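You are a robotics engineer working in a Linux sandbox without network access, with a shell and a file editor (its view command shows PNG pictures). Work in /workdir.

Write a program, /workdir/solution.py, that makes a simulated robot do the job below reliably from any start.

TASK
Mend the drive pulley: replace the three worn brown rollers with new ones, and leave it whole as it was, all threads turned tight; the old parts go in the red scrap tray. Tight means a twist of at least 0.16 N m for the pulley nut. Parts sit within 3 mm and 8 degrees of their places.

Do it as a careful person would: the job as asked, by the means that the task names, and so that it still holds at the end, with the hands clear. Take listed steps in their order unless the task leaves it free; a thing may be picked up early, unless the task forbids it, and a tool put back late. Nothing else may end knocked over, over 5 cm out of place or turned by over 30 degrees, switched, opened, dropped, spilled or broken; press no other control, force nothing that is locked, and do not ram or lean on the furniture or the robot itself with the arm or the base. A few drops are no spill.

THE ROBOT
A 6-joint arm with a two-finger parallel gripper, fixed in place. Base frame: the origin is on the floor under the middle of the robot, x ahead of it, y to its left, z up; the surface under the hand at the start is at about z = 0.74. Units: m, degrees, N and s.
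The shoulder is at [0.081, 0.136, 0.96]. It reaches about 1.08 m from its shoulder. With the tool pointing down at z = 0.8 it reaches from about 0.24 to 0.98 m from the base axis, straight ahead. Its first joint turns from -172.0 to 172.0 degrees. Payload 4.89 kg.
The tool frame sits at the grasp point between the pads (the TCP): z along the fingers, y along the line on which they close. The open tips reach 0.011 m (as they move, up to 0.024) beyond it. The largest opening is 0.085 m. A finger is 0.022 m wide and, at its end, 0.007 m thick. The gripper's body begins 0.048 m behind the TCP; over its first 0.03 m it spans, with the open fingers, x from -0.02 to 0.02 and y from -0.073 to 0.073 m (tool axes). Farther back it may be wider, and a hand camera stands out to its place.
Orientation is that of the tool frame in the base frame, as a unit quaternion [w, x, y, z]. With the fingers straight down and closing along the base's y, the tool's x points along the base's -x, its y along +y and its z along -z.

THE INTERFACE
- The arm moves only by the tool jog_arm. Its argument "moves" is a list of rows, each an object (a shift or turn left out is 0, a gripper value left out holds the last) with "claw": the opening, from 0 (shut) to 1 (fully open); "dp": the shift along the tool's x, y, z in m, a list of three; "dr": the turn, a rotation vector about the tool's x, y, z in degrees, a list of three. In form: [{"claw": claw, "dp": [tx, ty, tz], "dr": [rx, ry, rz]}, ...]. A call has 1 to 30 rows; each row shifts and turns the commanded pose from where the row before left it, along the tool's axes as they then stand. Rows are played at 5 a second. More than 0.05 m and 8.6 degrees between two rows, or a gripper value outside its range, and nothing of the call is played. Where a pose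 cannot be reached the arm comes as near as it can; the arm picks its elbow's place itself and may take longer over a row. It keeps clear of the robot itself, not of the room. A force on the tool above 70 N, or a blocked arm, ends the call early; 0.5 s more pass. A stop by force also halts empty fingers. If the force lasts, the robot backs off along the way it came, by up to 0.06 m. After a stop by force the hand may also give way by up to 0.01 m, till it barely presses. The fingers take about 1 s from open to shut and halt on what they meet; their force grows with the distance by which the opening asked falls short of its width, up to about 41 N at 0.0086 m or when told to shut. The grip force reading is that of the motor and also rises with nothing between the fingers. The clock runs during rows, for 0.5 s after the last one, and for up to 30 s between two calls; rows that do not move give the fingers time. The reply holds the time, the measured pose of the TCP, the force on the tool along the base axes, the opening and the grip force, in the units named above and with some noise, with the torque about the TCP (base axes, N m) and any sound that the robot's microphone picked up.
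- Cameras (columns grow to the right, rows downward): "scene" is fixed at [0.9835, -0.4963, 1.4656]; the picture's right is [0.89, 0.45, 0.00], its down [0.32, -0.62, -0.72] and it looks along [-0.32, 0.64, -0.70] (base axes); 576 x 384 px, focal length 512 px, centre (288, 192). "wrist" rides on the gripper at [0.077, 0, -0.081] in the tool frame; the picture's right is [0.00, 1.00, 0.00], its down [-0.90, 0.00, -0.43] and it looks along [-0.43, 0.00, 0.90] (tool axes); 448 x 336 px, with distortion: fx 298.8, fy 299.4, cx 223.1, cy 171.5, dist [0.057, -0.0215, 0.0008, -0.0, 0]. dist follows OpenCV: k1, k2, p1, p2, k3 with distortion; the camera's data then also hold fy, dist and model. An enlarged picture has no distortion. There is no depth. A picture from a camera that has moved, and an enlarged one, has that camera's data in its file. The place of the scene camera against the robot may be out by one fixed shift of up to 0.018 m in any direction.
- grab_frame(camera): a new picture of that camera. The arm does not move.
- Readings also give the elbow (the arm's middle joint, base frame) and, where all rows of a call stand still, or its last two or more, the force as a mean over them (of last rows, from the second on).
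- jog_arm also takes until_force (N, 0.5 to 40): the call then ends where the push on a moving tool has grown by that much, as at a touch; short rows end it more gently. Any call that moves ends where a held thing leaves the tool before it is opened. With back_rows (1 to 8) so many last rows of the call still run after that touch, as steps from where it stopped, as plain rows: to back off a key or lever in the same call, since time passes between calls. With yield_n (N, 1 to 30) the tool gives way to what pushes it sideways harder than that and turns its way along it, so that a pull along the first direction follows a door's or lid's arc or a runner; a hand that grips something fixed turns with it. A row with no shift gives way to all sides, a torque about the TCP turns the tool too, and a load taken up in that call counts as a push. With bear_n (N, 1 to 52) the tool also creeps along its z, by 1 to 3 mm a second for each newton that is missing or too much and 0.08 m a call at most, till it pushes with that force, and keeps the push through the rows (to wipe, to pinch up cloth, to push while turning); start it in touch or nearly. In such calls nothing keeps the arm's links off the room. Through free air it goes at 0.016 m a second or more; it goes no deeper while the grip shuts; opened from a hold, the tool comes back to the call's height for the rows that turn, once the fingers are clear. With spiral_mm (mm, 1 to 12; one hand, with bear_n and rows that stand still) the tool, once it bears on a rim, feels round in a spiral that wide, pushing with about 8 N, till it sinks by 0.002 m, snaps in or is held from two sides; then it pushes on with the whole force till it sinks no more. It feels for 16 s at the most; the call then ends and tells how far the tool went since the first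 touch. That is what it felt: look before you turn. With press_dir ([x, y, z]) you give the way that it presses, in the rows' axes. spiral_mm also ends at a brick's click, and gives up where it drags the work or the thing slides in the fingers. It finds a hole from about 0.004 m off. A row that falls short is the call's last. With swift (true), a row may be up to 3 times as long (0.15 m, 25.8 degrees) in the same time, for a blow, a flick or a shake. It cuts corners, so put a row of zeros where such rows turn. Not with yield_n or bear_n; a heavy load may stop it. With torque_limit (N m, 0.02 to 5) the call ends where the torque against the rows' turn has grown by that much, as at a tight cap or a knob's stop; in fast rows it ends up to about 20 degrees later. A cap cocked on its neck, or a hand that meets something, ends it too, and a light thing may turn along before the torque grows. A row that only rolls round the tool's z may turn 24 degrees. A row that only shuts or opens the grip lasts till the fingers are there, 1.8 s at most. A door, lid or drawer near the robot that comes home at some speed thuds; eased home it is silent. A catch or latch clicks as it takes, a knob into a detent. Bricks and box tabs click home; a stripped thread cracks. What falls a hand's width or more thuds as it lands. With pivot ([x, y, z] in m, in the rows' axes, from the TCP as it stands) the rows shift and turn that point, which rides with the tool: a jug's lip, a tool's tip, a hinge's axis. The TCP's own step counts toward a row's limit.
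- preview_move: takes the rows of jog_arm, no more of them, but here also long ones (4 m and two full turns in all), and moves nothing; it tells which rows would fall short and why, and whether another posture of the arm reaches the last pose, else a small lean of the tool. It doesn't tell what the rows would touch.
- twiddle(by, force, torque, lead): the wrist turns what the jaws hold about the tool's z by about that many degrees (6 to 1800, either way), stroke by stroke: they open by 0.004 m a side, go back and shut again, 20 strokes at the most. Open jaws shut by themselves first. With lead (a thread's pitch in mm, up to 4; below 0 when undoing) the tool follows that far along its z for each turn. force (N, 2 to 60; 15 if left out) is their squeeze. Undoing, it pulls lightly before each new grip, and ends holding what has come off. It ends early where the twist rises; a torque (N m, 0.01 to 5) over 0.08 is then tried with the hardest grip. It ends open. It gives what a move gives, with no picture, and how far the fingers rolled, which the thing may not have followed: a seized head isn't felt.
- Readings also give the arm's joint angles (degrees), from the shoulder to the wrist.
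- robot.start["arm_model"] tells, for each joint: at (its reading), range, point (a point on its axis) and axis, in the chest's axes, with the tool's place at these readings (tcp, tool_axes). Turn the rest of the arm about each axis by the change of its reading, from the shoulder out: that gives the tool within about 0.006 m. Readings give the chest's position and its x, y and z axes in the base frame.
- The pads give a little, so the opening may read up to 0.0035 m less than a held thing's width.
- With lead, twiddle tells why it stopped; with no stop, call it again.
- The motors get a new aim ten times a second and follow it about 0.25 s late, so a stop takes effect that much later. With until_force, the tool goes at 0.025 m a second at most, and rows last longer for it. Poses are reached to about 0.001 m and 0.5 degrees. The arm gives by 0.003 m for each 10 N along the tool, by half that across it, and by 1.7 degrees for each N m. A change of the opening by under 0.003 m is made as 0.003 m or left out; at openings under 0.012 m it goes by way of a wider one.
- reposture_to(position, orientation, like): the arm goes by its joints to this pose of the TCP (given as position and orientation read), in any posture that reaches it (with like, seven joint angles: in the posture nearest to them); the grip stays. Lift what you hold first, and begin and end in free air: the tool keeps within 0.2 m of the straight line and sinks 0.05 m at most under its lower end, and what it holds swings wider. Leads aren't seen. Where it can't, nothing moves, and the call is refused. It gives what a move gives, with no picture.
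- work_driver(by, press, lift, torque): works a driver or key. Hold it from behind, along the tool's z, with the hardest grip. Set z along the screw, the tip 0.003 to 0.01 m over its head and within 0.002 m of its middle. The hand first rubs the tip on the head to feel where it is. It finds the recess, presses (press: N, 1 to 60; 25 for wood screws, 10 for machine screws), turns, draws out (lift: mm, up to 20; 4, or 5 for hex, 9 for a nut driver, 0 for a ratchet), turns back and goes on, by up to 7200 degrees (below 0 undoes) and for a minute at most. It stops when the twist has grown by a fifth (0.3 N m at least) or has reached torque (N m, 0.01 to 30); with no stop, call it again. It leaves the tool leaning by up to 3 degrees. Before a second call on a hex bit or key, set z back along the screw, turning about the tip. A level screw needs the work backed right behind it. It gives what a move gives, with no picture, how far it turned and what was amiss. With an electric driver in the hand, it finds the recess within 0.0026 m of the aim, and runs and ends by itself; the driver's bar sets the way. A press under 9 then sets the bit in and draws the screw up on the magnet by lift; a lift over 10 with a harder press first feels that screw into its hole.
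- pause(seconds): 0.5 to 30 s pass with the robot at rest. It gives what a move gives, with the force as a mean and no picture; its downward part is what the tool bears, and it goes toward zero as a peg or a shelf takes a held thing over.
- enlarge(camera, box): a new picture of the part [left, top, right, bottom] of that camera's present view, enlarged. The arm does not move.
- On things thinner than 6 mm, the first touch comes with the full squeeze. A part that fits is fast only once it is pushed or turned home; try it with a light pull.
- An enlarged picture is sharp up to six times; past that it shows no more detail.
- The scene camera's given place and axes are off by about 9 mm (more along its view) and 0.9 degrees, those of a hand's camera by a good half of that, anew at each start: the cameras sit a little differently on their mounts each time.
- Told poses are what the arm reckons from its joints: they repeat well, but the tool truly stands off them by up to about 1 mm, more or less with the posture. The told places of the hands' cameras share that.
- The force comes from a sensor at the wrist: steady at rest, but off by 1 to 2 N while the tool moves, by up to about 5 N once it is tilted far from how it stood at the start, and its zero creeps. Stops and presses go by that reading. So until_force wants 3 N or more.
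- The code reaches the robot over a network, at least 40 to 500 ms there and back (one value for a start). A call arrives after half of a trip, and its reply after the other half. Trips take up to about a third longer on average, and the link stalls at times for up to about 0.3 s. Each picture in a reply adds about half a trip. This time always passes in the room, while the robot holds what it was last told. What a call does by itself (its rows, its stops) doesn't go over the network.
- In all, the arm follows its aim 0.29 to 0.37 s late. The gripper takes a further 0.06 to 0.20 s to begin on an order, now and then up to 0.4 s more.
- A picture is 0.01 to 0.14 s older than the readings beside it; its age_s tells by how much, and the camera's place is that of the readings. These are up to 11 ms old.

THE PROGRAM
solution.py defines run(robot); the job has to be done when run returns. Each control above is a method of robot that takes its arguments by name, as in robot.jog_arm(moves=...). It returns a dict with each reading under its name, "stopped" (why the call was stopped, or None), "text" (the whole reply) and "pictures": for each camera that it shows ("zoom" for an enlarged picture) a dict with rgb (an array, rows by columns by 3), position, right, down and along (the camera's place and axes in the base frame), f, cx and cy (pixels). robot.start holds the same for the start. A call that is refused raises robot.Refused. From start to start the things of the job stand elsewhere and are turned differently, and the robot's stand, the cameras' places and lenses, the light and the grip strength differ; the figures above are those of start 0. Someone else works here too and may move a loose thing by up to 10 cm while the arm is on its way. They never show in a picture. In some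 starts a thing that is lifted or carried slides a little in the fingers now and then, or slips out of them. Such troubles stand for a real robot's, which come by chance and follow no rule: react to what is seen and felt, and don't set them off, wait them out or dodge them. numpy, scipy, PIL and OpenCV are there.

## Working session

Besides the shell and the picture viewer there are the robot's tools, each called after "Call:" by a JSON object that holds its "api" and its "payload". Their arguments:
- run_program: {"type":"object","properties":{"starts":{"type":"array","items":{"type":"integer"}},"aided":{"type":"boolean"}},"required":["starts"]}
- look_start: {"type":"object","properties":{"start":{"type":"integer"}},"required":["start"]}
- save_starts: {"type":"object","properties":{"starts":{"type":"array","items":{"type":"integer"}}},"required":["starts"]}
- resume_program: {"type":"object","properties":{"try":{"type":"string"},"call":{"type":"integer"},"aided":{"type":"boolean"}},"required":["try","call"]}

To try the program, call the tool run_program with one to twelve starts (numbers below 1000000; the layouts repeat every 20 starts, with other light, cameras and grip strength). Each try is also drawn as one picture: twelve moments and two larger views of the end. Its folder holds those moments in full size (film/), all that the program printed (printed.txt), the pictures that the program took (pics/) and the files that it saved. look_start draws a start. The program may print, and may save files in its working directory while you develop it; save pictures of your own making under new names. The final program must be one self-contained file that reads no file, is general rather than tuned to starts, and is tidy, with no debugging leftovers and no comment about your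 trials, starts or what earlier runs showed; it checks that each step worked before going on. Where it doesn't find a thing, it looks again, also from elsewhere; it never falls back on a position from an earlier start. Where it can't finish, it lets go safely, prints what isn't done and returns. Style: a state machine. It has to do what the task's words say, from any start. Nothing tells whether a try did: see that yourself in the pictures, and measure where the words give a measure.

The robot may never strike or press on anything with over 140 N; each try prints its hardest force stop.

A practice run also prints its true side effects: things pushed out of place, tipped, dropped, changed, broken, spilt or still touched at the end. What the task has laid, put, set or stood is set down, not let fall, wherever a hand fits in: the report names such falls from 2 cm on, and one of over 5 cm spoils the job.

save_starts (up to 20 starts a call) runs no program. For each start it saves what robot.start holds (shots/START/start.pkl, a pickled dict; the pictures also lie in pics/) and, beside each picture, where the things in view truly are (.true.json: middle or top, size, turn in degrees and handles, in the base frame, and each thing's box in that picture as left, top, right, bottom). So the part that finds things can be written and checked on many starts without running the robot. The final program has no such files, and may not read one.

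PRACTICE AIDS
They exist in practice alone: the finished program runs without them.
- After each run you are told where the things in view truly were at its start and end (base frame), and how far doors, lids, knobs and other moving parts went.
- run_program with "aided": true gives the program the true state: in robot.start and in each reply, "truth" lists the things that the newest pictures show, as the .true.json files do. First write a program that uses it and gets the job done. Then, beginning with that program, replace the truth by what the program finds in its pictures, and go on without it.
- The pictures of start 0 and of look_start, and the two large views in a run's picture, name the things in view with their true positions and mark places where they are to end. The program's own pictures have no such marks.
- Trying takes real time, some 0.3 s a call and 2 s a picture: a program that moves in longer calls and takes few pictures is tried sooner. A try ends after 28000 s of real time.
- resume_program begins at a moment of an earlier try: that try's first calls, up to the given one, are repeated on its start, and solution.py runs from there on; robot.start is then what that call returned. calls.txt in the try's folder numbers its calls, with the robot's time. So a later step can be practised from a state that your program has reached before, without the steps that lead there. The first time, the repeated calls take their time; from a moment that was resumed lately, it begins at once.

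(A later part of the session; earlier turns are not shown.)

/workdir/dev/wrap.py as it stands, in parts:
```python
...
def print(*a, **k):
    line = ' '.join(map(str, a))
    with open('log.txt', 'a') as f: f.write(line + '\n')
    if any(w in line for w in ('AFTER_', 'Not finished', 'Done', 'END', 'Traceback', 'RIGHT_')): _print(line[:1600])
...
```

```bash
cd /workdir; sed -n 120,235p runs/012_start8/log.txt | cut -c1-190
```

```text
    feel left None off[-0.5 -0.2 0.5] F 0.2
      c89 t182.8 jog1 p[495.3 -569.8 826.0] j7 -3.1 F[0.0 -0.3 0.3] Tz 0.01 w 27.9 
183s c89 CARRY ramp plate to the mat w 27.9 z 826.0 roll -3 F 0.3 T 0.01
      c90 t184.4 jog3 p[495.4 -569.3 877.7] j7 -3.0 F[0.3 1.0 -2.7] Tz 0.01 w 27.9 
      c91 t188.3 jog15 p[667.4 -633.1 796.9] j7 5.3 F[0.8 0.0 -1.8] Tz 0.01 w 27.9 
188s c91 PLACE ramp plate to the mat w 27.9 z 796.9 roll 5 F -1.8 T 0.01
      c92 t191.8 jog15 p[666.6 -632.8 769.9] j7 5.7 F[0.4 0.1 -1.5] Tz 0.01 w 27.9 stopped in row 13: the force on the tool changed by as much as was asked; the commanded pose now lies on th
    feel left 0.4 off[0.0 0.1 0.4] F -1.5
192s c92 RELEASE ramp plate to the mat w 27.9 z 769.9 roll 6 F -1.5 T 0.01
      c93 t193.6 jog1 p[666.8 -632.8 770.0] j7 5.7 F[0.4 0.4 0.1] Tz 0.01 w 37.6 
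      c94 t195.2 jog3 p[666.7 -632.6 801.9] j7 5.7 F[0.2 0.1 -0.1] Tz 0.01 w 37.6 
    s95 ramp plate cov 0.96 at[667.2 -632.8 747.2] d[0.5 0.0 0.0] yaw 29.0 axis[0.00 0.01 1.00] err[1.2 0.2 0.2] yaw -90 tilt 0
195s c95 INSPECT  w 37.6 z 801.9 roll 6 F -0.1 T 0.01
      c96 t198.9 jog10 p[509.4 -609.4 899.3] j7 5.6 F[0.6 0.0 -0.2] Tz 0.02 w 85.1 
      c98 t202.6 jog10 p[531.6 -711.4 1059.4] j7 4.8 F[-0.1 0.5 0.9] Tz 0.01 w 85.1 
    s99 scrap tray cov 1.00 at[561.5 -748.0 752.6] d[5.2 3.1 -1.5] yaw 90.8 axis[0.00 0.00 1.00] err[0.5 -1.0 -1.4] yaw -89 tilt 0
203s c99 LOCATE worn roller to the tray w 85.1 z 1059.4 roll 5 F 0.9 T 0.01
203s c99 APPROACH worn roller to the tray w 85.1 z 1059.4 roll 5 F 0.9 T 0.01
      c100 t206.8 jog10 p[522.7 -554.4 853.7] j7 89.7 F[0.4 -0.1 0.4] Tz 0.0 w 20.3 
    s101 worn roller cov 1.00 at[522.6 -554.0 786.0] d[-0.1 0.6 0.0] yaw -150.6 axis[-0.49 0.87 -0.00] err[0.6 -0.0 0.0] yaw 30 tilt 90
207s c101 GRASP worn roller to the tray w 20.3 z 853.7 roll 90 F 0.4 T 0.0
      c102 t211.3 jog14 p[522.1 -554.5 808.7] j7 89.7 F[0.4 0.0 0.0] Tz 0.02 w 20.3 
    feel left None off[-0.5 -0.5 -0.0] F 0.0
      c103 t212.8 jog1 p[522.1 -554.6 808.9] j7 89.8 F[0.1 -0.1 0.1] Tz 0.02 w 15.2 
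213s c103 CARRY worn roller to the tray w 15.2 z 808.9 roll 90 F 0.1 T 0.02
      c104 t214.4 jog3 p[522.1 -554.0 878.0] j7 89.8 F[-0.4 0.1 -0.4] Tz 0.01 w 15.2 
      c105 t218.3 jog15 p[525.7 -763.9 936.1] j7 90.1 F[0.4 0.5 0.0] Tz 0.03 w 15.2 
    s106 scrap tray cov 0.98 at[561.5 -747.2 752.6] d[-0.0 0.8 0.0] yaw 90.9 axis[0.00 0.00 1.00] err[0.5 -0.2 -1.4] yaw -89 tilt 0
      c107 t222.6 jog13 p[543.5 -716.2 806.0] j7 0.0 F[0.5 0.3 0.1] Tz 0.01 w 15.2 
223s c107 PLACE worn roller to the tray w 15.2 z 806.0 roll -0 F 0.1 T 0.01
      c108 t226.1 jog15 p[543.7 -716.0 776.6] j7 0.0 F[0.6 -0.3 1.1] Tz 0.02 w 15.2 stopped in row 13: the force on the tool changed by as much as was asked; the commanded pose now lies on t
    feel left -0.3 off[0.2 0.2 -0.3] F 1.1
226s c108 RELEASE worn roller to the tray w 15.2 z 776.6 roll 0 F 1.1 T 0.02
      c109 t227.4 jog1 p[543.7 -716.0 776.6] j7 0.0 F[0.4 0.0 0.2] Tz 0.02 w 20.7 
      c110 t229.0 jog3 p[543.4 -715.7 808.7] j7 0.0 F[0.5 -0.3 -0.2] Tz 0.02 w 20.7 
    s111 worn roller cov 1.00 at[544.6 -717.7 754.0] d[1.4 -2.5 0.0] yaw -64.0 axis[-0.90 -0.44 -0.02] err[0.6 0.3 0.0] yaw 116 tilt 90
229s c111 LOCATE worn roller to the tray w 20.7 z 808.7 roll -0 F -0.2 T 0.02
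229s c111 APPROACH worn roller to the tray w 20.7 z 808.7 roll -0 F -0.2 T 0.02
      c112 t232.8 jog11 p[469.2 -554.1 854.0] j7 -34.4 F[0.5 0.2 0.2] Tz 0.02 w 20.7 
    s113 worn roller cov 1.00 at[469.0 -553.9 786.0] d[-0.1 0.3 0.0] yaw -30.6 axis[-0.51 -0.86 -0.00] err[1.0 0.1 0.0] yaw 150 tilt 90
233s c113 GRASP worn roller to the tray w 20.7 z 854.0 roll -34 F 0.2 T 0.02
      c114 t237.2 jog14 p[469.2 -554.6 808.9] j7 -34.4 F[0.0 0.2 0.8] Tz 0.03 w 20.7 
    feel left None off[0.2 -0.7 0.2] F 0.8
      c115 t238.8 jog1 p[469.2 -554.7 809.1] j7 -34.4 F[0.0 0.1 0.7] Tz 0.03 w 14.8 
239s c115 CARRY worn roller to the tray w 14.8 z 809.1 roll -34 F 0.7 T 0.03
      c116 t240.4 jog3 p[469.0 -554.1 877.8] j7 -34.4 F[0.2 -0.3 -0.7] Tz 0.02 w 14.8 
      c117 t244.2 jog16 p[573.2 -737.5 936.0] j7 -34.4 F[0.2 0.7 -0.2] Tz 0.0 w 14.8 
    s118 scrap tray cov 0.99 at[561.8 -747.1 752.6] d[0.4 0.1 0.0] yaw 90.8 axis[0.00 0.00 1.00] err[0.8 -0.1 -1.4] yaw -89 tilt 0
      c119 t247.6 jog9 p[580.1 -715.1 805.1] j7 -0.4 F[-0.2 0.0 0.4] Tz 0.02 w 14.8 
248s c119 PLACE worn roller to the tray w 14.8 z 805.1 roll -0 F 0.4 T 0.02
      c120 t251.2 jog15 p[579.4 -715.8 777.2] j7 -0.4 F[0.4 0.4 0.5] Tz 0.01 w 14.8 stopped in row 14: the force on the tool changed by as much as was asked; the commanded pose now lies on t
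    feel left 0.1 off[-0.3 -0.5 0.1] F 0.5
251s c120 RELEASE worn roller to the tray w 14.8 z 777.2 roll -0 F 0.5 T 0.01
      c121 t253.2 jog1 p[579.4 -715.8 777.2] j7 -0.4 F[0.4 0.4 0.0] Tz 0.02 w 19.9 
      c122 t254.7 jog3 p[579.6 -715.5 808.9] j7 -0.4 F[0.1 0.3 -0.1] Tz 0.02 w 19.9 
    s123 worn roller cov 0.97 at[579.8 -715.1 754.0] d[0.6 0.3 -0.0] yaw -61.9 axis[-0.88 -0.47 -0.03] err[0.8 -0.1 0.0] yaw 118 tilt 90
255s c123 LOCATE worn roller to the tray w 19.9 z 808.9 roll -0 F -0.1 T 0.02
255s c123 APPROACH worn roller to the tray w 19.9 z 808.9 roll -0 F -0.1 T 0.02
      c124 t258.6 jog11 p[495.7 -600.2 854.0] j7 26.5 F[0.2 0.2 0.3] Tz 0.01 w 19.9 
    s125 worn roller cov 1.00 at[495.8 -600.3 786.0] d[0.3 0.6 0.0] yaw 89.2 axis[1.00 -0.01 0.00] err[0.8 0.7 0.0] yaw -90 tilt 90
259s c125 GRASP worn roller to the tray w 19.9 z 854.0 roll 27 F 0.3 T 0.01
      c126 t262.7 jog14 p[496.0 -600.4 812.5] j7 26.1 F[0.3 0.3 0.5] Tz 0.03 w 19.9 stopped in row 13: the force on the tool changed by as much as was asked; the commanded pose now lies on t
    feel left 3.8 off[0.2 -0.1 3.8] F 0.5
      c127 t263.9 jog1 p[495.8 -600.3 854.0] j7 26.7 F[0.0 0.2 -0.5] Tz 0.01 w 19.9 
264s c127 LOCATE worn roller to the tray w 19.9 z 854.0 roll 27 F -0.5 T 0.01
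264s c127 APPROACH worn roller to the tray w 19.9 z 854.0 roll 27 F -0.5 T 0.01
      c128 t265.4 jog3 p[495.7 -600.4 854.0] j7 26.5 F[0.4 0.1 -0.2] Tz 0.01 w 19.9 
    s129 worn roller cov 1.00 at[495.8 -600.4 786.0] d[-0.0 -0.0 0.0] yaw 89.4 axis[1.00 -0.01 0.00] err[0.8 0.6 0.0] yaw -90 tilt 90
265s c129 GRASP worn roller to the tray w 19.9 z 854.0 roll 26 F -0.2 T 0.01
      c130 t269.8 jog14 p[495.9 -600.2 808.4] j7 26.2 F[0.2 0.2 0.0] Tz 0.03 w 19.9 
    feel left None off[0.1 0.2 -0.3] F 0.0
      c131 t271.4 jog1 p[496.0 -600.2 808.6] j7 26.2 F[0.2 0.2 0.4] Tz 0.03 w 15.2 
271s c131 CARRY worn roller to the tray w 15.2 z 808.6 roll 26 F 0.4 T 0.03
      c132 t273.0 jog3 p[495.8 -600.1 878.1] j7 26.2 F[0.1 -0.1 0.0] Tz 0.0 w 15.2 
      c133 t276.3 jog13 p[544.0 -757.3 935.5] j7 25.7 F[0.1 0.3 -0.5] Tz 0.01 w 15.2 
    s134 scrap tray cov 0.98 at[562.1 -747.5 752.6] d[0.3 -0.5 0.0] yaw 90.7 axis[0.00 0.00 1.00] err[1.1 -0.5 -1.4] yaw -89 tilt 0
      c135 t279.7 jog9 p[579.7 -747.0 805.3] j7 0.2 F[0.5 0.2 -0.2] Tz 0.02 w 15.2 
280s c135 PLACE worn roller to the tray w 15.2 z 805.3 roll 0 F -0.2 T 0.02
      c136 t283.0 jog15 p[580.1 -747.2 776.6] j7 -0.3 F[0.3 0.2 0.9] Tz 0.02 w 15.2 stopped in row 12: the force on the tool changed by as much as was asked; the commanded pose now lies on t
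    feel left -0.0 off[-0.1 -0.1 -0.0] F 0.9
283s c136 RELEASE worn roller to the tray w 15.2 z 776.6 roll -0 F 0.9 T 0.02
      c137 t284.3 jog1 p[580.1 -747.2 776.6] j7 -0.3 F[0.3 0.4 0.4] Tz 0.0 w 20.7 
      c138 t285.9 jog3 p[580.1 -747.2 808.9] j7 -0.3 F[-0.2 0.2 0.2] Tz 0.02 w 20.7 
    s139 worn roller cov 0.96 at[582.0 -749.8 754.0] d[1.8 -2.5 0.0] yaw 117.4 axis[0.89 0.46 0.03] err[1.0 0.2 0.0] yaw -63 tilt 90
286s c139 LOCATE new roller to the pulley w 20.7 z 808.9 roll -0 F 0.2 T 0.02
      c140 t290.2 jog16 p[561.9 -718.5 1006.4] j7 -0.5 F[0.1 -0.2 0.0] Tz 0.02 w 20.7 
      c142 t292.0 jog12 p[561.2 -716.8 1014.5] j7 -0.5 F[0.7 0.1 0.1] Tz 0.01 w 20.7 
      c144 t294.3 jog11 p[559.4 -714.9 1025.4] j7 -0.5 F[0.9 -0.1 -0.3] Tz 0.01 w 85.1 
      c146 t296.2 jog10 p[558.2 -712.8 1035.7] j7 -0.6 F[0.2 0.2 -0.1] Tz 0.01 w 85.1 
      c148 t298.6 jog7 p[557.4 -712.3 1041.2] j7 -0.6 F[0.4 0.1 0.3] Tz 0.01 w 85.1 
    s149 new roller cov 0.58 at[531.2 -912.5 750.1] d[2.1 8.7 2.5] yaw 4.7 axis[1.00 0.05 0.00] err[50.2 -479.5 -5.9] yaw 150 tilt 90
    s149 new roller cov 0.61 at[532.3 -933.4 750.0] d[3.2 4.6 2.5] yaw -1.2 axis[1.00 0.05 0.00] err[51.3 -500.4 -6.0] yaw 150 tilt 90
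299s c149 APPROACH new roller to the pulley w 85.1 z 1041.2 roll -1 F 0.3 T 0.01
      c150 t303.7 jog16 p[516.6 -904.1 791.1] j7 -163.2 F[1.5 1.2 -0.4] Tz -0.14 w 23.9 
    s151 new roller cov 0.03 at[521.7 -925.2 750.0] d[-10.6 8.3 -0.0] yaw -1.1 axis[1.00 0.06 0.00] err[40.7 -492.2 -6.0] yaw 150 tilt 90
    joint at[532.3 -933.7 749.8] yaw 2.9 axis[1.00 0.05 0.00] err[51.3 -500.7 -6.2] yaw 150 tilt 90 cov[0.61 0.01]
304s c151 LOCATE new roller to the pulley w 23.9 z 791.1 roll -163 F -0.4 T -0.14
      c152 t307.7 jog11 p[504.8 -787.7 875.4] j7 -101.1 F[0.2 -0.2 -0.1] Tz 0.01 w 23.9 
    s153 new roller cov 0.02 at[534.7 -932.6 750.0] d[2.4 0.8 -0.0] yaw -1.6 axis[1.00 0.05 0.00] err[53.7 -499.6 -6.0] yaw 150 tilt 90
      c154 t310.1 jog13 p[494.8 -770.4 985.4] j7 -101.3 F[0.1 -0.3 -0.2] Tz 0.0 w 84.7 
      c156 t311.9 jog10 p[492.8 -766.6 1004.1] j7 -101.5 F[0.2 1.1 0.4] Tz 0.0 w 84.7 
      c158 t314.3 jog16 p[491.6 -764.7 1011.8] j7 -101.4 F[0.4 0.4 -0.2] Tz 0.0 w 84.7 
      c160 t316.6 jog7 p[490.5 -762.5 1023.0] j7 -101.5 F[0.5 0.1 0.1] Tz 0.01 w 84.7 
      c163 t320.0 jog14 p[489.6 -761.9 1028.8] j7 -101.5 F[0.6 -0.3 -0.5] Tz 0.02 w 84.7 
    s164 new roller cov 0.53 at[510.0 -387.1 749.7] d[-3.5 -10.1 2.2] yaw 58.5 axis[0.52 0.85 0.06] err[7.0 7.9 -6.3] yaw 150 tilt 90
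    s164 new roller cov 0.55 at[533.9 -351.2 749.4] d[-3.1 -12.9 1.9] yaw 43.9 axis[0.72 0.70 0.01] err[8.9 5.8 -6.6] yaw 150 tilt 90
320s c164 APPROACH new roller to the pulley w 84.7 z 1028.8 roll -101 F -0.5 T 0.02
      c165 t325.1 jog15 p[534.3 -351.1 801.8] j7 -4.0 F[0.7 0.8 0.1] Tz 0.03 w 23.6 
    s166 new roller cov 0.44 at[546.2 -353.3 749.3] d[12.3 -2.2 -0.1] yaw -133.5 axis[0.69 0.72 -0.03] err[21.2 3.7 -6.7] yaw 150 tilt 90
    joint at[535.6 -344.4 743.6] yaw -136.5 axis[0.72 0.70 -0.03] err[10.6 12.6 -12.4] yaw 150 tilt 90 cov[0.50 0.42]
325s c166 GRASP new roller to the pulley w 23.6 z 801.8 roll -4 F 0.1 T 0.03
      c167 t327.0 jog1 p[536.4 -343.4 802.1] j7 -2.2 F[0.2 0.1 -0.1] Tz 0.01 w 23.6 
      c168 t329.0 jog12 p[536.3 -343.1 789.2] j7 -2.6 F[0.9 0.5 1.3] Tz 0.02 w 23.6 stopped in row 6: the force on the tool changed by as much as was asked; the commanded pose now lies on th
    feel left 22.9 off[0.3 0.9 22.9] F 1.3
      c169 t330.1 jog1 p[536.5 -343.6 801.9] j7 -2.1 F[0.5 0.0 0.3] Tz 0.0 w 23.6 
330s c169 LOCATE new roller to the pulley w 23.6 z 801.9 roll -2 F 0.3 T 0.0
```

```bash
cd /workdir; grep -n "START_NUT" -A22 runs/012_start0/log.txt | cut -c1-170; echo ...; tail -32 runs/012_start0/log.txt | cut -c1-170; echo; tail -30 runs/012_start1/log.txt | cut -c1-170; grep -c SCREW_ON runs/012_start[01]/log.txt;  grep -c UNSCREW runs/012_start[01]/log.txt
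```

```text
340:384s c221 START_NUT pulley nut to the pulley w 18.8 z 869.6 roll -112 F 0.1 T 0.01
341-      c222 t386.6 jog10 p[647.1 54.0 858.6] j7 -112.7 F[0.7 0.4 0.3] Tz 0.02 w 18.8 stopped in row 9: the force on the tool changed by as much as was asked; the comma
342-    feel left 0.0 off[-0.0 0.2 0.0] F 0.3
343-      c223 t387.5 jog1 p[647.1 54.0 858.6] j7 -112.7 F[0.4 0.7 2.7] Tz 0.02 w 18.8 
344-      c224 t392.1 jog19 p[646.7 52.9 857.5] j7 166.2 F[-1.2 -2.6 5.9] Tz 0.03 w 18.8 
345-      c225 t393.1 jog2 p[646.6 52.9 857.5] j7 166.3 F[-0.3 -3.3 1.2] Tz 0.02 w 18.8 
346-      c226 t394.3 jog2 p[646.6 52.9 857.5] j7 166.3 F[0.7 -3.3 -3.2] Tz 0.02 w 18.8 
347-      c227 t395.2 jog1 p[646.6 52.9 857.5] j7 166.3 F[-1.7 -2.9 5.7] Tz 0.02 w 18.8 
348-      c228 t396.9 jog1 p[646.6 52.8 857.5] j7 166.4 F[0.2 0.4 0.5] Tz 0.01 w 31.9 
349-      c229 t400.4 jog14 p[647.2 54.4 855.7] j7 -134.5 F[-0.1 0.0 0.3] Tz 0.01 w 31.9 
350-      c230 t402.0 jog1 p[646.5 53.9 855.9] j7 -134.6 F[-2.3 -1.6 1.3] Tz 0.0 w 19.2 
351-402s c230 SCREW_ON pulley nut to the pulley w 19.2 z 855.9 roll -135 F 1.3 T 0.0
352-      c231 t405.6 jog14 p[646.1 52.9 854.8] j7 166.2 F[-0.7 -3.5 -0.1] Tz 0.01 w 18.8 
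353-      c232 t406.9 jog1 p[647.1 54.1 854.0] j7 166.1 F[0.0 0.6 -0.1] Tz 0.01 w 31.9 
354-      c233 t410.4 jog14 p[647.6 52.5 856.9] j7 -133.7 F[0.0 -0.1 0.0] Tz -0.01 w 31.9 
355-      c234 t412.1 jog1 p[647.7 52.5 857.0] j7 -133.6 F[0.4 0.6 0.1] Tz -0.02 w 18.8 
356-412s c234 SCREW_ON pulley nut to the pulley w 18.8 z 857.0 roll -134 F 0.1 T -0.02
357-      c235 t416.4 jog14 p[647.9 52.9 855.6] j7 166.2 F[3.0 1.4 0.1] Tz 0.01 w 18.8 
358-      c236 t417.5 jog1 p[646.9 52.4 855.9] j7 166.2 F[0.0 0.1 0.0] Tz -0.01 w 31.9 
359-      c237 t421.2 jog14 p[646.8 52.6 854.3] j7 -133.5 F[0.3 0.2 0.1] Tz -0.01 w 31.9 
360-      c238 t422.7 jog1 p[647.3 53.1 854.3] j7 -133.5 F[2.8 1.4 0.2] Tz -0.01 w 18.8 
361-423s c238 SCREW_ON pulley nut to the pulley w 18.8 z 854.3 roll -133 F 0.2 T -0.01
362-      c239 t427.0 jog14 p[647.4 52.9 853.3] j7 166.2 F[-0.2 0.4 2.9] Tz 0.02 w 18.8 
...
      c247 t446.9 jog14 p[647.6 52.9 851.8] j7 165.9 F[-0.4 1.2 0.5] Tz 0.01 w 18.8 
      c248 t448.2 jog1 p[647.6 52.8 851.8] j7 166.0 F[0.2 0.3 0.4] Tz 0.0 w 31.9 
      c249 t451.8 jog14 p[647.7 52.7 851.4] j7 -134.1 F[0.1 0.3 -0.2] Tz -0.01 w 31.9 
      c250 t453.3 jog1 p[647.6 52.6 851.4] j7 -134.1 F[-0.6 -0.2 -0.1] Tz 0.0 w 18.8 
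453s c250 SCREW_ON pulley nut to the pulley w 18.8 z 851.4 roll -134 F -0.1 T 0.0
      c251 t463.7 jog30 p[647.4 53.1 850.7] j7 102.9 F[0.1 0.2 -2.1] Tz -0.01 w 18.8 
      c252 t466.8 jog8 p[647.6 52.9 850.5] j7 165.9 F[0.2 -0.1 -2.9] Tz 0.03 w 18.8 
      c253 t469.1 jog1 p[648.1 52.9 851.4] j7 165.9 F[0.4 0.4 0.3] Tz 0.0 w 31.9 
      c254 t472.6 jog14 p[647.0 53.0 851.4] j7 -134.1 F[0.4 0.0 0.3] Tz 0.0 w 31.9 
      c255 t473.9 jog1 p[647.4 53.2 851.6] j7 -134.0 F[2.1 1.4 0.3] Tz -0.01 w 18.8 
474s c255 SCREW_ON pulley nut to the pulley w 18.8 z 851.6 roll -134 F 0.3 T -0.01
      c256 t476.8 jog30 p[647.5 53.1 851.3] j7 -54.7 F[0.6 1.2 -0.1] Tz -0.1 w 18.8 stopped in row 12: the torque grew by the amount asked; the commanded pose is now the 
      c257 t477.7 jog1 p[647.5 53.1 851.3] j7 -55.4 F[-0.2 0.4 0.4] Tz -0.06 w 18.8 
478s c257 TIGHTEN pulley nut to the pulley w 18.8 z 851.3 roll -55 F 0.4 T -0.06
      c258 t479.0 jog3 p[647.5 53.1 851.3] j7 -53.5 F[-0.4 -0.2 0.2] Tz 0.08 w 18.8 
      c259 t480.3 jog3 p[647.5 53.1 851.3] j7 -51.5 F[-0.2 0.2 -0.3] Tz 0.07 w 18.8 
      c260 t481.7 jog3 p[647.5 53.1 851.3] j7 -49.6 F[0.0 0.3 0.3] Tz 0.07 w 18.8 
      c261 t483.0 jog3 p[647.5 53.1 851.3] j7 -47.7 F[0.0 0.1 0.3] Tz 0.08 w 18.8 
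      c262 t484.3 jog3 p[647.6 53.1 851.3] j7 -45.6 F[-0.3 0.4 0.0] Tz 0.13 w 18.8 
      c263 t485.6 jog3 p[647.6 53.1 851.3] j7 -43.7 F[0.3 0.8 0.8] Tz 0.12 w 18.8 
      c264 t486.9 jog3 p[647.6 53.1 851.3] j7 -41.6 F[0.3 -0.2 0.5] Tz 0.16 w 18.8 
      c265 t488.2 jog3 p[647.6 53.1 851.3] j7 -39.6 F[0.1 0.3 0.8] Tz 0.11 w 19.2 
      c266 t489.5 jog3 p[647.6 53.1 851.3] j7 -37.9 F[0.3 0.2 0.4] Tz 0.17 w 19.2 
      c267 t490.8 jog3 p[647.6 53.1 851.3] j7 -35.9 F[0.2 0.8 0.2] Tz 0.22 w 19.2 
      c268 t492.1 jog3 p[647.6 53.1 851.3] j7 -33.6 F[0.2 -0.2 0.2] Tz 0.17 w 19.2 
      c269 t493.4 jog3 p[647.6 53.1 851.3] j7 -32.0 F[0.0 0.2 0.1] Tz 0.23 w 19.2 
      c270 t494.7 jog3 p[647.6 53.1 851.3] j7 -29.9 F[0.3 1.0 0.2] Tz 0.35 w 19.2 
      c271 t496.0 jog1 p[647.7 53.0 851.3] j7 -29.4 F[0.1 0.5 0.1] Tz 0.0 w 31.9 
496s c271 FINISH  w 31.9 z 851.3 roll -29 F 0.1 T 0.0
      c272 t497.4 jog3 p[647.1 53.1 960.2] j7 -29.4 F[0.0 0.0 0.1] Tz -0.02 w 31.9 
Done: the worn rollers are in the tray, the new ones are in, and the nut is tight.
END t 497.4 bench 739.82 calls 272

      c240 t433.1 jog14 p[645.2 -519.7 851.3] j7 -133.6 F[-0.9 -0.8 -0.1] Tz 0.01 w 31.9 
      c241 t434.6 jog1 p[645.1 -519.7 851.3] j7 -133.6 F[-1.3 -0.4 0.3] Tz 0.01 w 18.7 
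435s c241 SCREW_ON pulley nut to the pulley w 18.7 z 851.3 roll -134 F 0.3 T 0.01
      c242 t442.2 jog30 p[645.1 -520.0 850.5] j7 102.8 F[-0.2 -0.6 -1.5] Tz -0.03 w 18.7 
      c243 t444.4 jog8 p[645.2 -520.1 850.3] j7 166.2 F[-5.0 2.2 -2.2] Tz 0.03 w 18.7 
      c244 t447.0 jog1 p[645.2 -520.1 849.3] j7 165.8 F[-0.6 -0.7 0.3] Tz 0.0 w 31.9 
      c245 t450.5 jog14 p[645.5 -520.4 852.6] j7 -133.9 F[-0.4 -0.9 -0.4] Tz 0.0 w 31.9 
      c246 t451.8 jog1 p[645.1 -520.2 852.3] j7 -133.9 F[-2.9 -0.3 0.0] Tz 0.0 w 18.7 
452s c246 SCREW_ON pulley nut to the pulley w 18.7 z 852.3 roll -134 F 0.0 T 0.0
      c247 t454.8 jog30 p[645.0 -519.9 852.1] j7 -53.4 F[-0.6 -0.2 -0.2] Tz -0.08 w 18.7 stopped in row 12: the torque grew by the amount asked; the commanded pose is now
      c248 t455.6 jog1 p[645.0 -519.9 852.1] j7 -53.6 F[0.3 -0.6 -0.2] Tz -0.03 w 18.7 
456s c248 TIGHTEN pulley nut to the pulley w 18.7 z 852.1 roll -54 F -0.2 T -0.03
      c249 t456.9 jog3 p[645.0 -519.9 852.1] j7 -51.6 F[0.0 0.0 0.4] Tz 0.07 w 18.7 
      c250 t458.2 jog3 p[645.0 -519.9 852.0] j7 -49.8 F[-0.7 -0.4 0.6] Tz 0.08 w 18.7 
      c251 t459.4 jog3 p[645.0 -519.9 852.0] j7 -47.8 F[-0.2 -0.8 0.3] Tz 0.09 w 18.7 
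      c252 t460.7 jog3 p[645.0 -519.9 852.0] j7 -46.0 F[-0.1 -0.8 0.6] Tz 0.09 w 18.7 
      c253 t462.0 jog3 p[645.0 -519.9 852.0] j7 -43.8 F[0.1 -0.4 0.0] Tz 0.11 w 18.7 
      c254 t463.2 jog3 p[645.0 -519.9 852.0] j7 -42.0 F[-0.6 -0.7 0.7] Tz 0.13 w 18.7 
      c255 t464.5 jog3 p[645.0 -519.9 852.0] j7 -39.9 F[-0.4 -1.1 0.4] Tz 0.16 w 18.7 
      c256 t465.8 jog3 p[645.0 -519.9 852.0] j7 -38.0 F[-0.4 0.4 1.2] Tz 0.17 w 18.7 
      c257 t467.1 jog3 p[645.0 -519.9 852.0] j7 -36.0 F[-0.3 0.7 1.3] Tz 0.24 w 19.1 
      c258 t468.4 jog3 p[645.0 -519.9 852.0] j7 -34.2 F[-1.1 -1.8 0.6] Tz 0.19 w 19.1 
      c259 t469.6 jog3 p[645.0 -519.9 852.0] j7 -32.0 F[0.6 -1.5 0.7] Tz 0.28 w 19.1 
      c260 t470.9 jog3 p[645.0 -519.9 852.0] j7 -30.2 F[-0.6 -1.3 0.7] Tz 0.25 w 19.1 
      c261 t472.2 jog3 p[645.0 -519.9 852.0] j7 -28.4 F[-1.4 -0.6 0.7] Tz 0.31 w 19.1 
      c262 t473.4 jog1 p[645.0 -519.9 852.0] j7 -27.9 F[-0.2 0.0 0.4] Tz 0.0 w 31.9 
473s c262 FINISH  w 31.9 z 852.0 roll -28 F 0.4 T 0.0
      c263 t474.7 jog3 p[644.3 -519.4 959.8] j7 -27.9 F[0.4 -1.4 -0.2] Tz 0.0 w 31.9 
Done: the worn rollers are in the tray, the new ones are in, and the nut is tight.
END t 474.7 bench 739.82 calls 263
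runs/012_start0/log.txt:7
runs/012_start1/log.txt:7
runs/012_start0/log.txt:8
runs/012_start1/log.txt:8
```

```bash
cd /workdir; cat > solution.py <<'E'
import numpy as np
def run(robot):
    def yaw():
        r=robot.enlarge(camera='wrist',box=[180,130,260,190])
        t=[t for t in r['truth'] if t['name']=='pulley nut']
        return t and (round(t[0]['yaw'],1), t[0]['centre'][2])
    print(yaw())
    r=robot.pause(seconds=2); print(r['text'][:600])
    for d in [3]*12+[-3]*22:
        r=robot.jog_arm(moves=[{'dr':[0,0,d]}]+[{'dp':[0,0,0]}]*2)
        T=[r['torque'][2]]+[robot.pause(seconds=0.5)['torque'][2] for _ in range(3)]
        snd=[l for l in r['text'].split('\n') if 'sound' in l.lower() or 'crack' in l.lower()]
        print(d,r['joint angles'][6],T,r['gripper_width'],r['gripper_force'],yaw(),r['stopped'],snd)
E
```

```text
(no output)
```

Call:
{"api": "resume_program", "payload": {"try": "012_start0", "call": 264, "aided": true}}

```text
start 0: the program ran to its end; ended at 645 s after 172 calls; force stops 0; side effects: vr nut is still touched; picture: runs/013_start0/film.png
truly, at the start (base frame, m): new blue roller middle [0.526, 0.21, 0.756], turned -140.0 degrees; new blue roller middle [0.554, 0.176, 0.756], turned -140.0 degrees; new blue roller middle [0.582, 0.142, 0.756], turned -140.0 degrees; ramp plate middle [0.647, 0.053, 0.804], turned -45.0 degrees; spacer ring middle [0.647, 0.053, 0.817], turned -45.0 degrees; pulley nut middle [0.647, 0.053, 0.829], turned -45.0 degrees; red scrap tray top [0.77, -0.112, 0.744], turned -29.0 degrees; roller board middle [0.623, 0.233, 0.745], turned -50.0 degrees; brass thumb nut middle [0.477, 0.34, 0.764], turned -45.0 degrees; red scrap tray middle [0.77, -0.112, 0.754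], turned -29.0 degrees; brass thumb nut middle [0.442, 0.375, 0.764], turned -45.0 degrees
truly, at the end (base frame, m): ramp plate middle [0.647, 0.053, 0.804], turned -44.0 degrees; spacer ring middle [0.647, 0.053, 0.817], turned -29.0 degrees; pulley nut middle [0.647, 0.053, 0.83], turned 153.0 degrees; worn brown roller middle [0.777, -0.096, 0.754], turned -18.0 degrees; worn brown roller middle [0.735, -0.113, 0.754], turned -21.0 degrees; worn brown roller middle [0.749, -0.08, 0.754], turned 162.0 degrees; red scrap tray top [0.77, -0.112, 0.744], turned -29.0 degrees; roller board middle [0.623, 0.233, 0.745], turned -50.0 degrees; red scrap tray middle [0.77, -0.112, 0.754], turned -29.0 degrees; yellow air inlet middle [0.538, 0.411, 0.766], turned -45.0 degrees; nut board middle [0.473, 0.408, 0.748], turned -45.0 degrees; pressure gauge middle [0.496, 0.453, 0.77], turned -45.0 degrees; drive pulley leaflet middle [0.962, 0.378, 0.873], turned -35.0 degrees
, 1.3468]
chest position: [-0.0, 0.0001, 0.9598]
chest axes: [[1.0, 0.0, 0.0], [0.0, 1.0, 0.0], [0.0, 0.0, 1.0]]
3 -38.8 [0.14, 0.1, 0.12, 0.04] 0.0192 41.1 (121.0, 0.829) None []
3 -35.9 [0.19, 0.13, 0.05, 0.1] 0.0192 41.1 (119.0, 0.829) None []
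3 -32.9 [0.3, 0.12, 0.08, 0.14] 0.0192 41.1 (116.0, 0.829) None []
3 -30.0 [0.33, 0.22, 0.2, 0.12] 0.0192 40.9 (113.0, 0.829) None []
3 -27.2 [0.45, 0.24, 0.16, 0.14] 0.0192 41.1 (111.0, 0.829) None []
3 -24.3 [0.48, 0.24, 0.28, 0.21] 0.0192 40.8 (108.0, 0.829) None []
3 -21.2 [0.46, 0.27, 0.25, 0.27] 0.0196 41.3 (105.0, 0.829) None []
3 -18.1 [0.41, 0.34, 0.34, 0.32] 0.0196 41.0 (104.0, 0.829) None []
3 -15.0 [0.36, 0.26, 0.26, 0.26] 0.0199 41.4 (103.0, 0.829) None []
3 -12.0 [0.47, 0.33, 0.25, 0.2] 0.0203 41.1 (102.0, 0.829) None []
3 -9.0 [0.32, 0.26, 0.21, 0.3] 0.0207 40.8 (102.0, 0.829) None []
3 -6.2 [0.37, 0.27, 0.32, 0.18] 0.0207 41.1 (101.0, 0.829) None []
-3 -8.3 [0.13, 0.22, 0.26, 0.23] 0.0207 41.1 (101.0, 0.829) None []
-3 -11.5 [0.16, 0.16, 0.3, 0.3] 0.0199 40.5 (100.0, 0.829) None []
-3 -14.8 [0.27, 0.34, 0.37, 0.39] 0.0196 40.7 (100.0, 0.829) None []
-3 -17.2 [-0.06, 0.01, 0.03, 0.06] 0.0192 40.4 (100.0, 0.829) None []
-3 -19.7 [-0.41, -0.22, -0.16, -0.1] 0.0192 40.6 (101.0, 0.829) None []
-3 -22.4 [-0.44, -0.26, -0.25, -0.23] 0.0196 40.3 (102.0, 0.829) None []
-3 -25.7 [-0.38, -0.23, -0.2, -0.17] 0.0196 41.0 (106.0, 0.829) None []
-3 -28.5 [-0.34, -0.16, -0.14, -0.1] 0.0192 40.9 (109.0, 0.829) None []
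-3 -31.7 [-0.27, -0.16, -0.12, -0.09] 0.0192 41.3 (112.0, 0.829) None []
-3 -35.0 [-0.19, -0.11, -0.09, -0.1] 0.0192 40.7 (116.0, 0.829) None []
-3 -37.9 [-0.19, -0.08, -0.05, -0.05] 0.0192 40.8 (119.0, 0.829) None []
-3 -40.9 [-0.16, -0.07, -0.05, -0.04] 0.0192 40.9 (122.0, 0.829) None []
-3 -44.0 [-0.2, -0.08, -0.04, -0.04] 0.0192 40.8 (125.0, 0.829) None []
-3 -47.3 [-0.1, -0.04, -0.05, -0.03] 0.0192 41.1 (129.0, 0.829) None []
-3 -50.1 [-0.07, -0.04, -0.03, -0.03] 0.0192 40.6 (131.0, 0.829) None []
-3 -53.2 [-0.07, -0.03, -0.02, -0.02] 0.0192 41.1 (134.0, 0.829) None []
-3 -56.3 [-0.06, -0.04, -0.03, -0.03] 0.0192 41.4 (138.0, 0.829) None []
-3 -59.3 [-0.05, -0.03, -0.03, -0.02] 0.0192 40.1 (141.0, 0.829) None []
-3 -62.4 [-0.04, -0.04, -0.03, -0.04] 0.0192 40.9 (144.0, 0.829) None []
-3 -65.2 [-0.03, -0.02, -0.03, -0.02] 0.0192 41.1 (146.0, 0.829) None []
-3 -68.2 [-0.03, -0.01, -0.02, 0.0] 0.0192 40.4 (150.0, 0.829) None []
-3 -71.3 [-0.03, -0.04, -0.03, -0.03] 0.0192 41.0 (153.0, 0.83) None []
```

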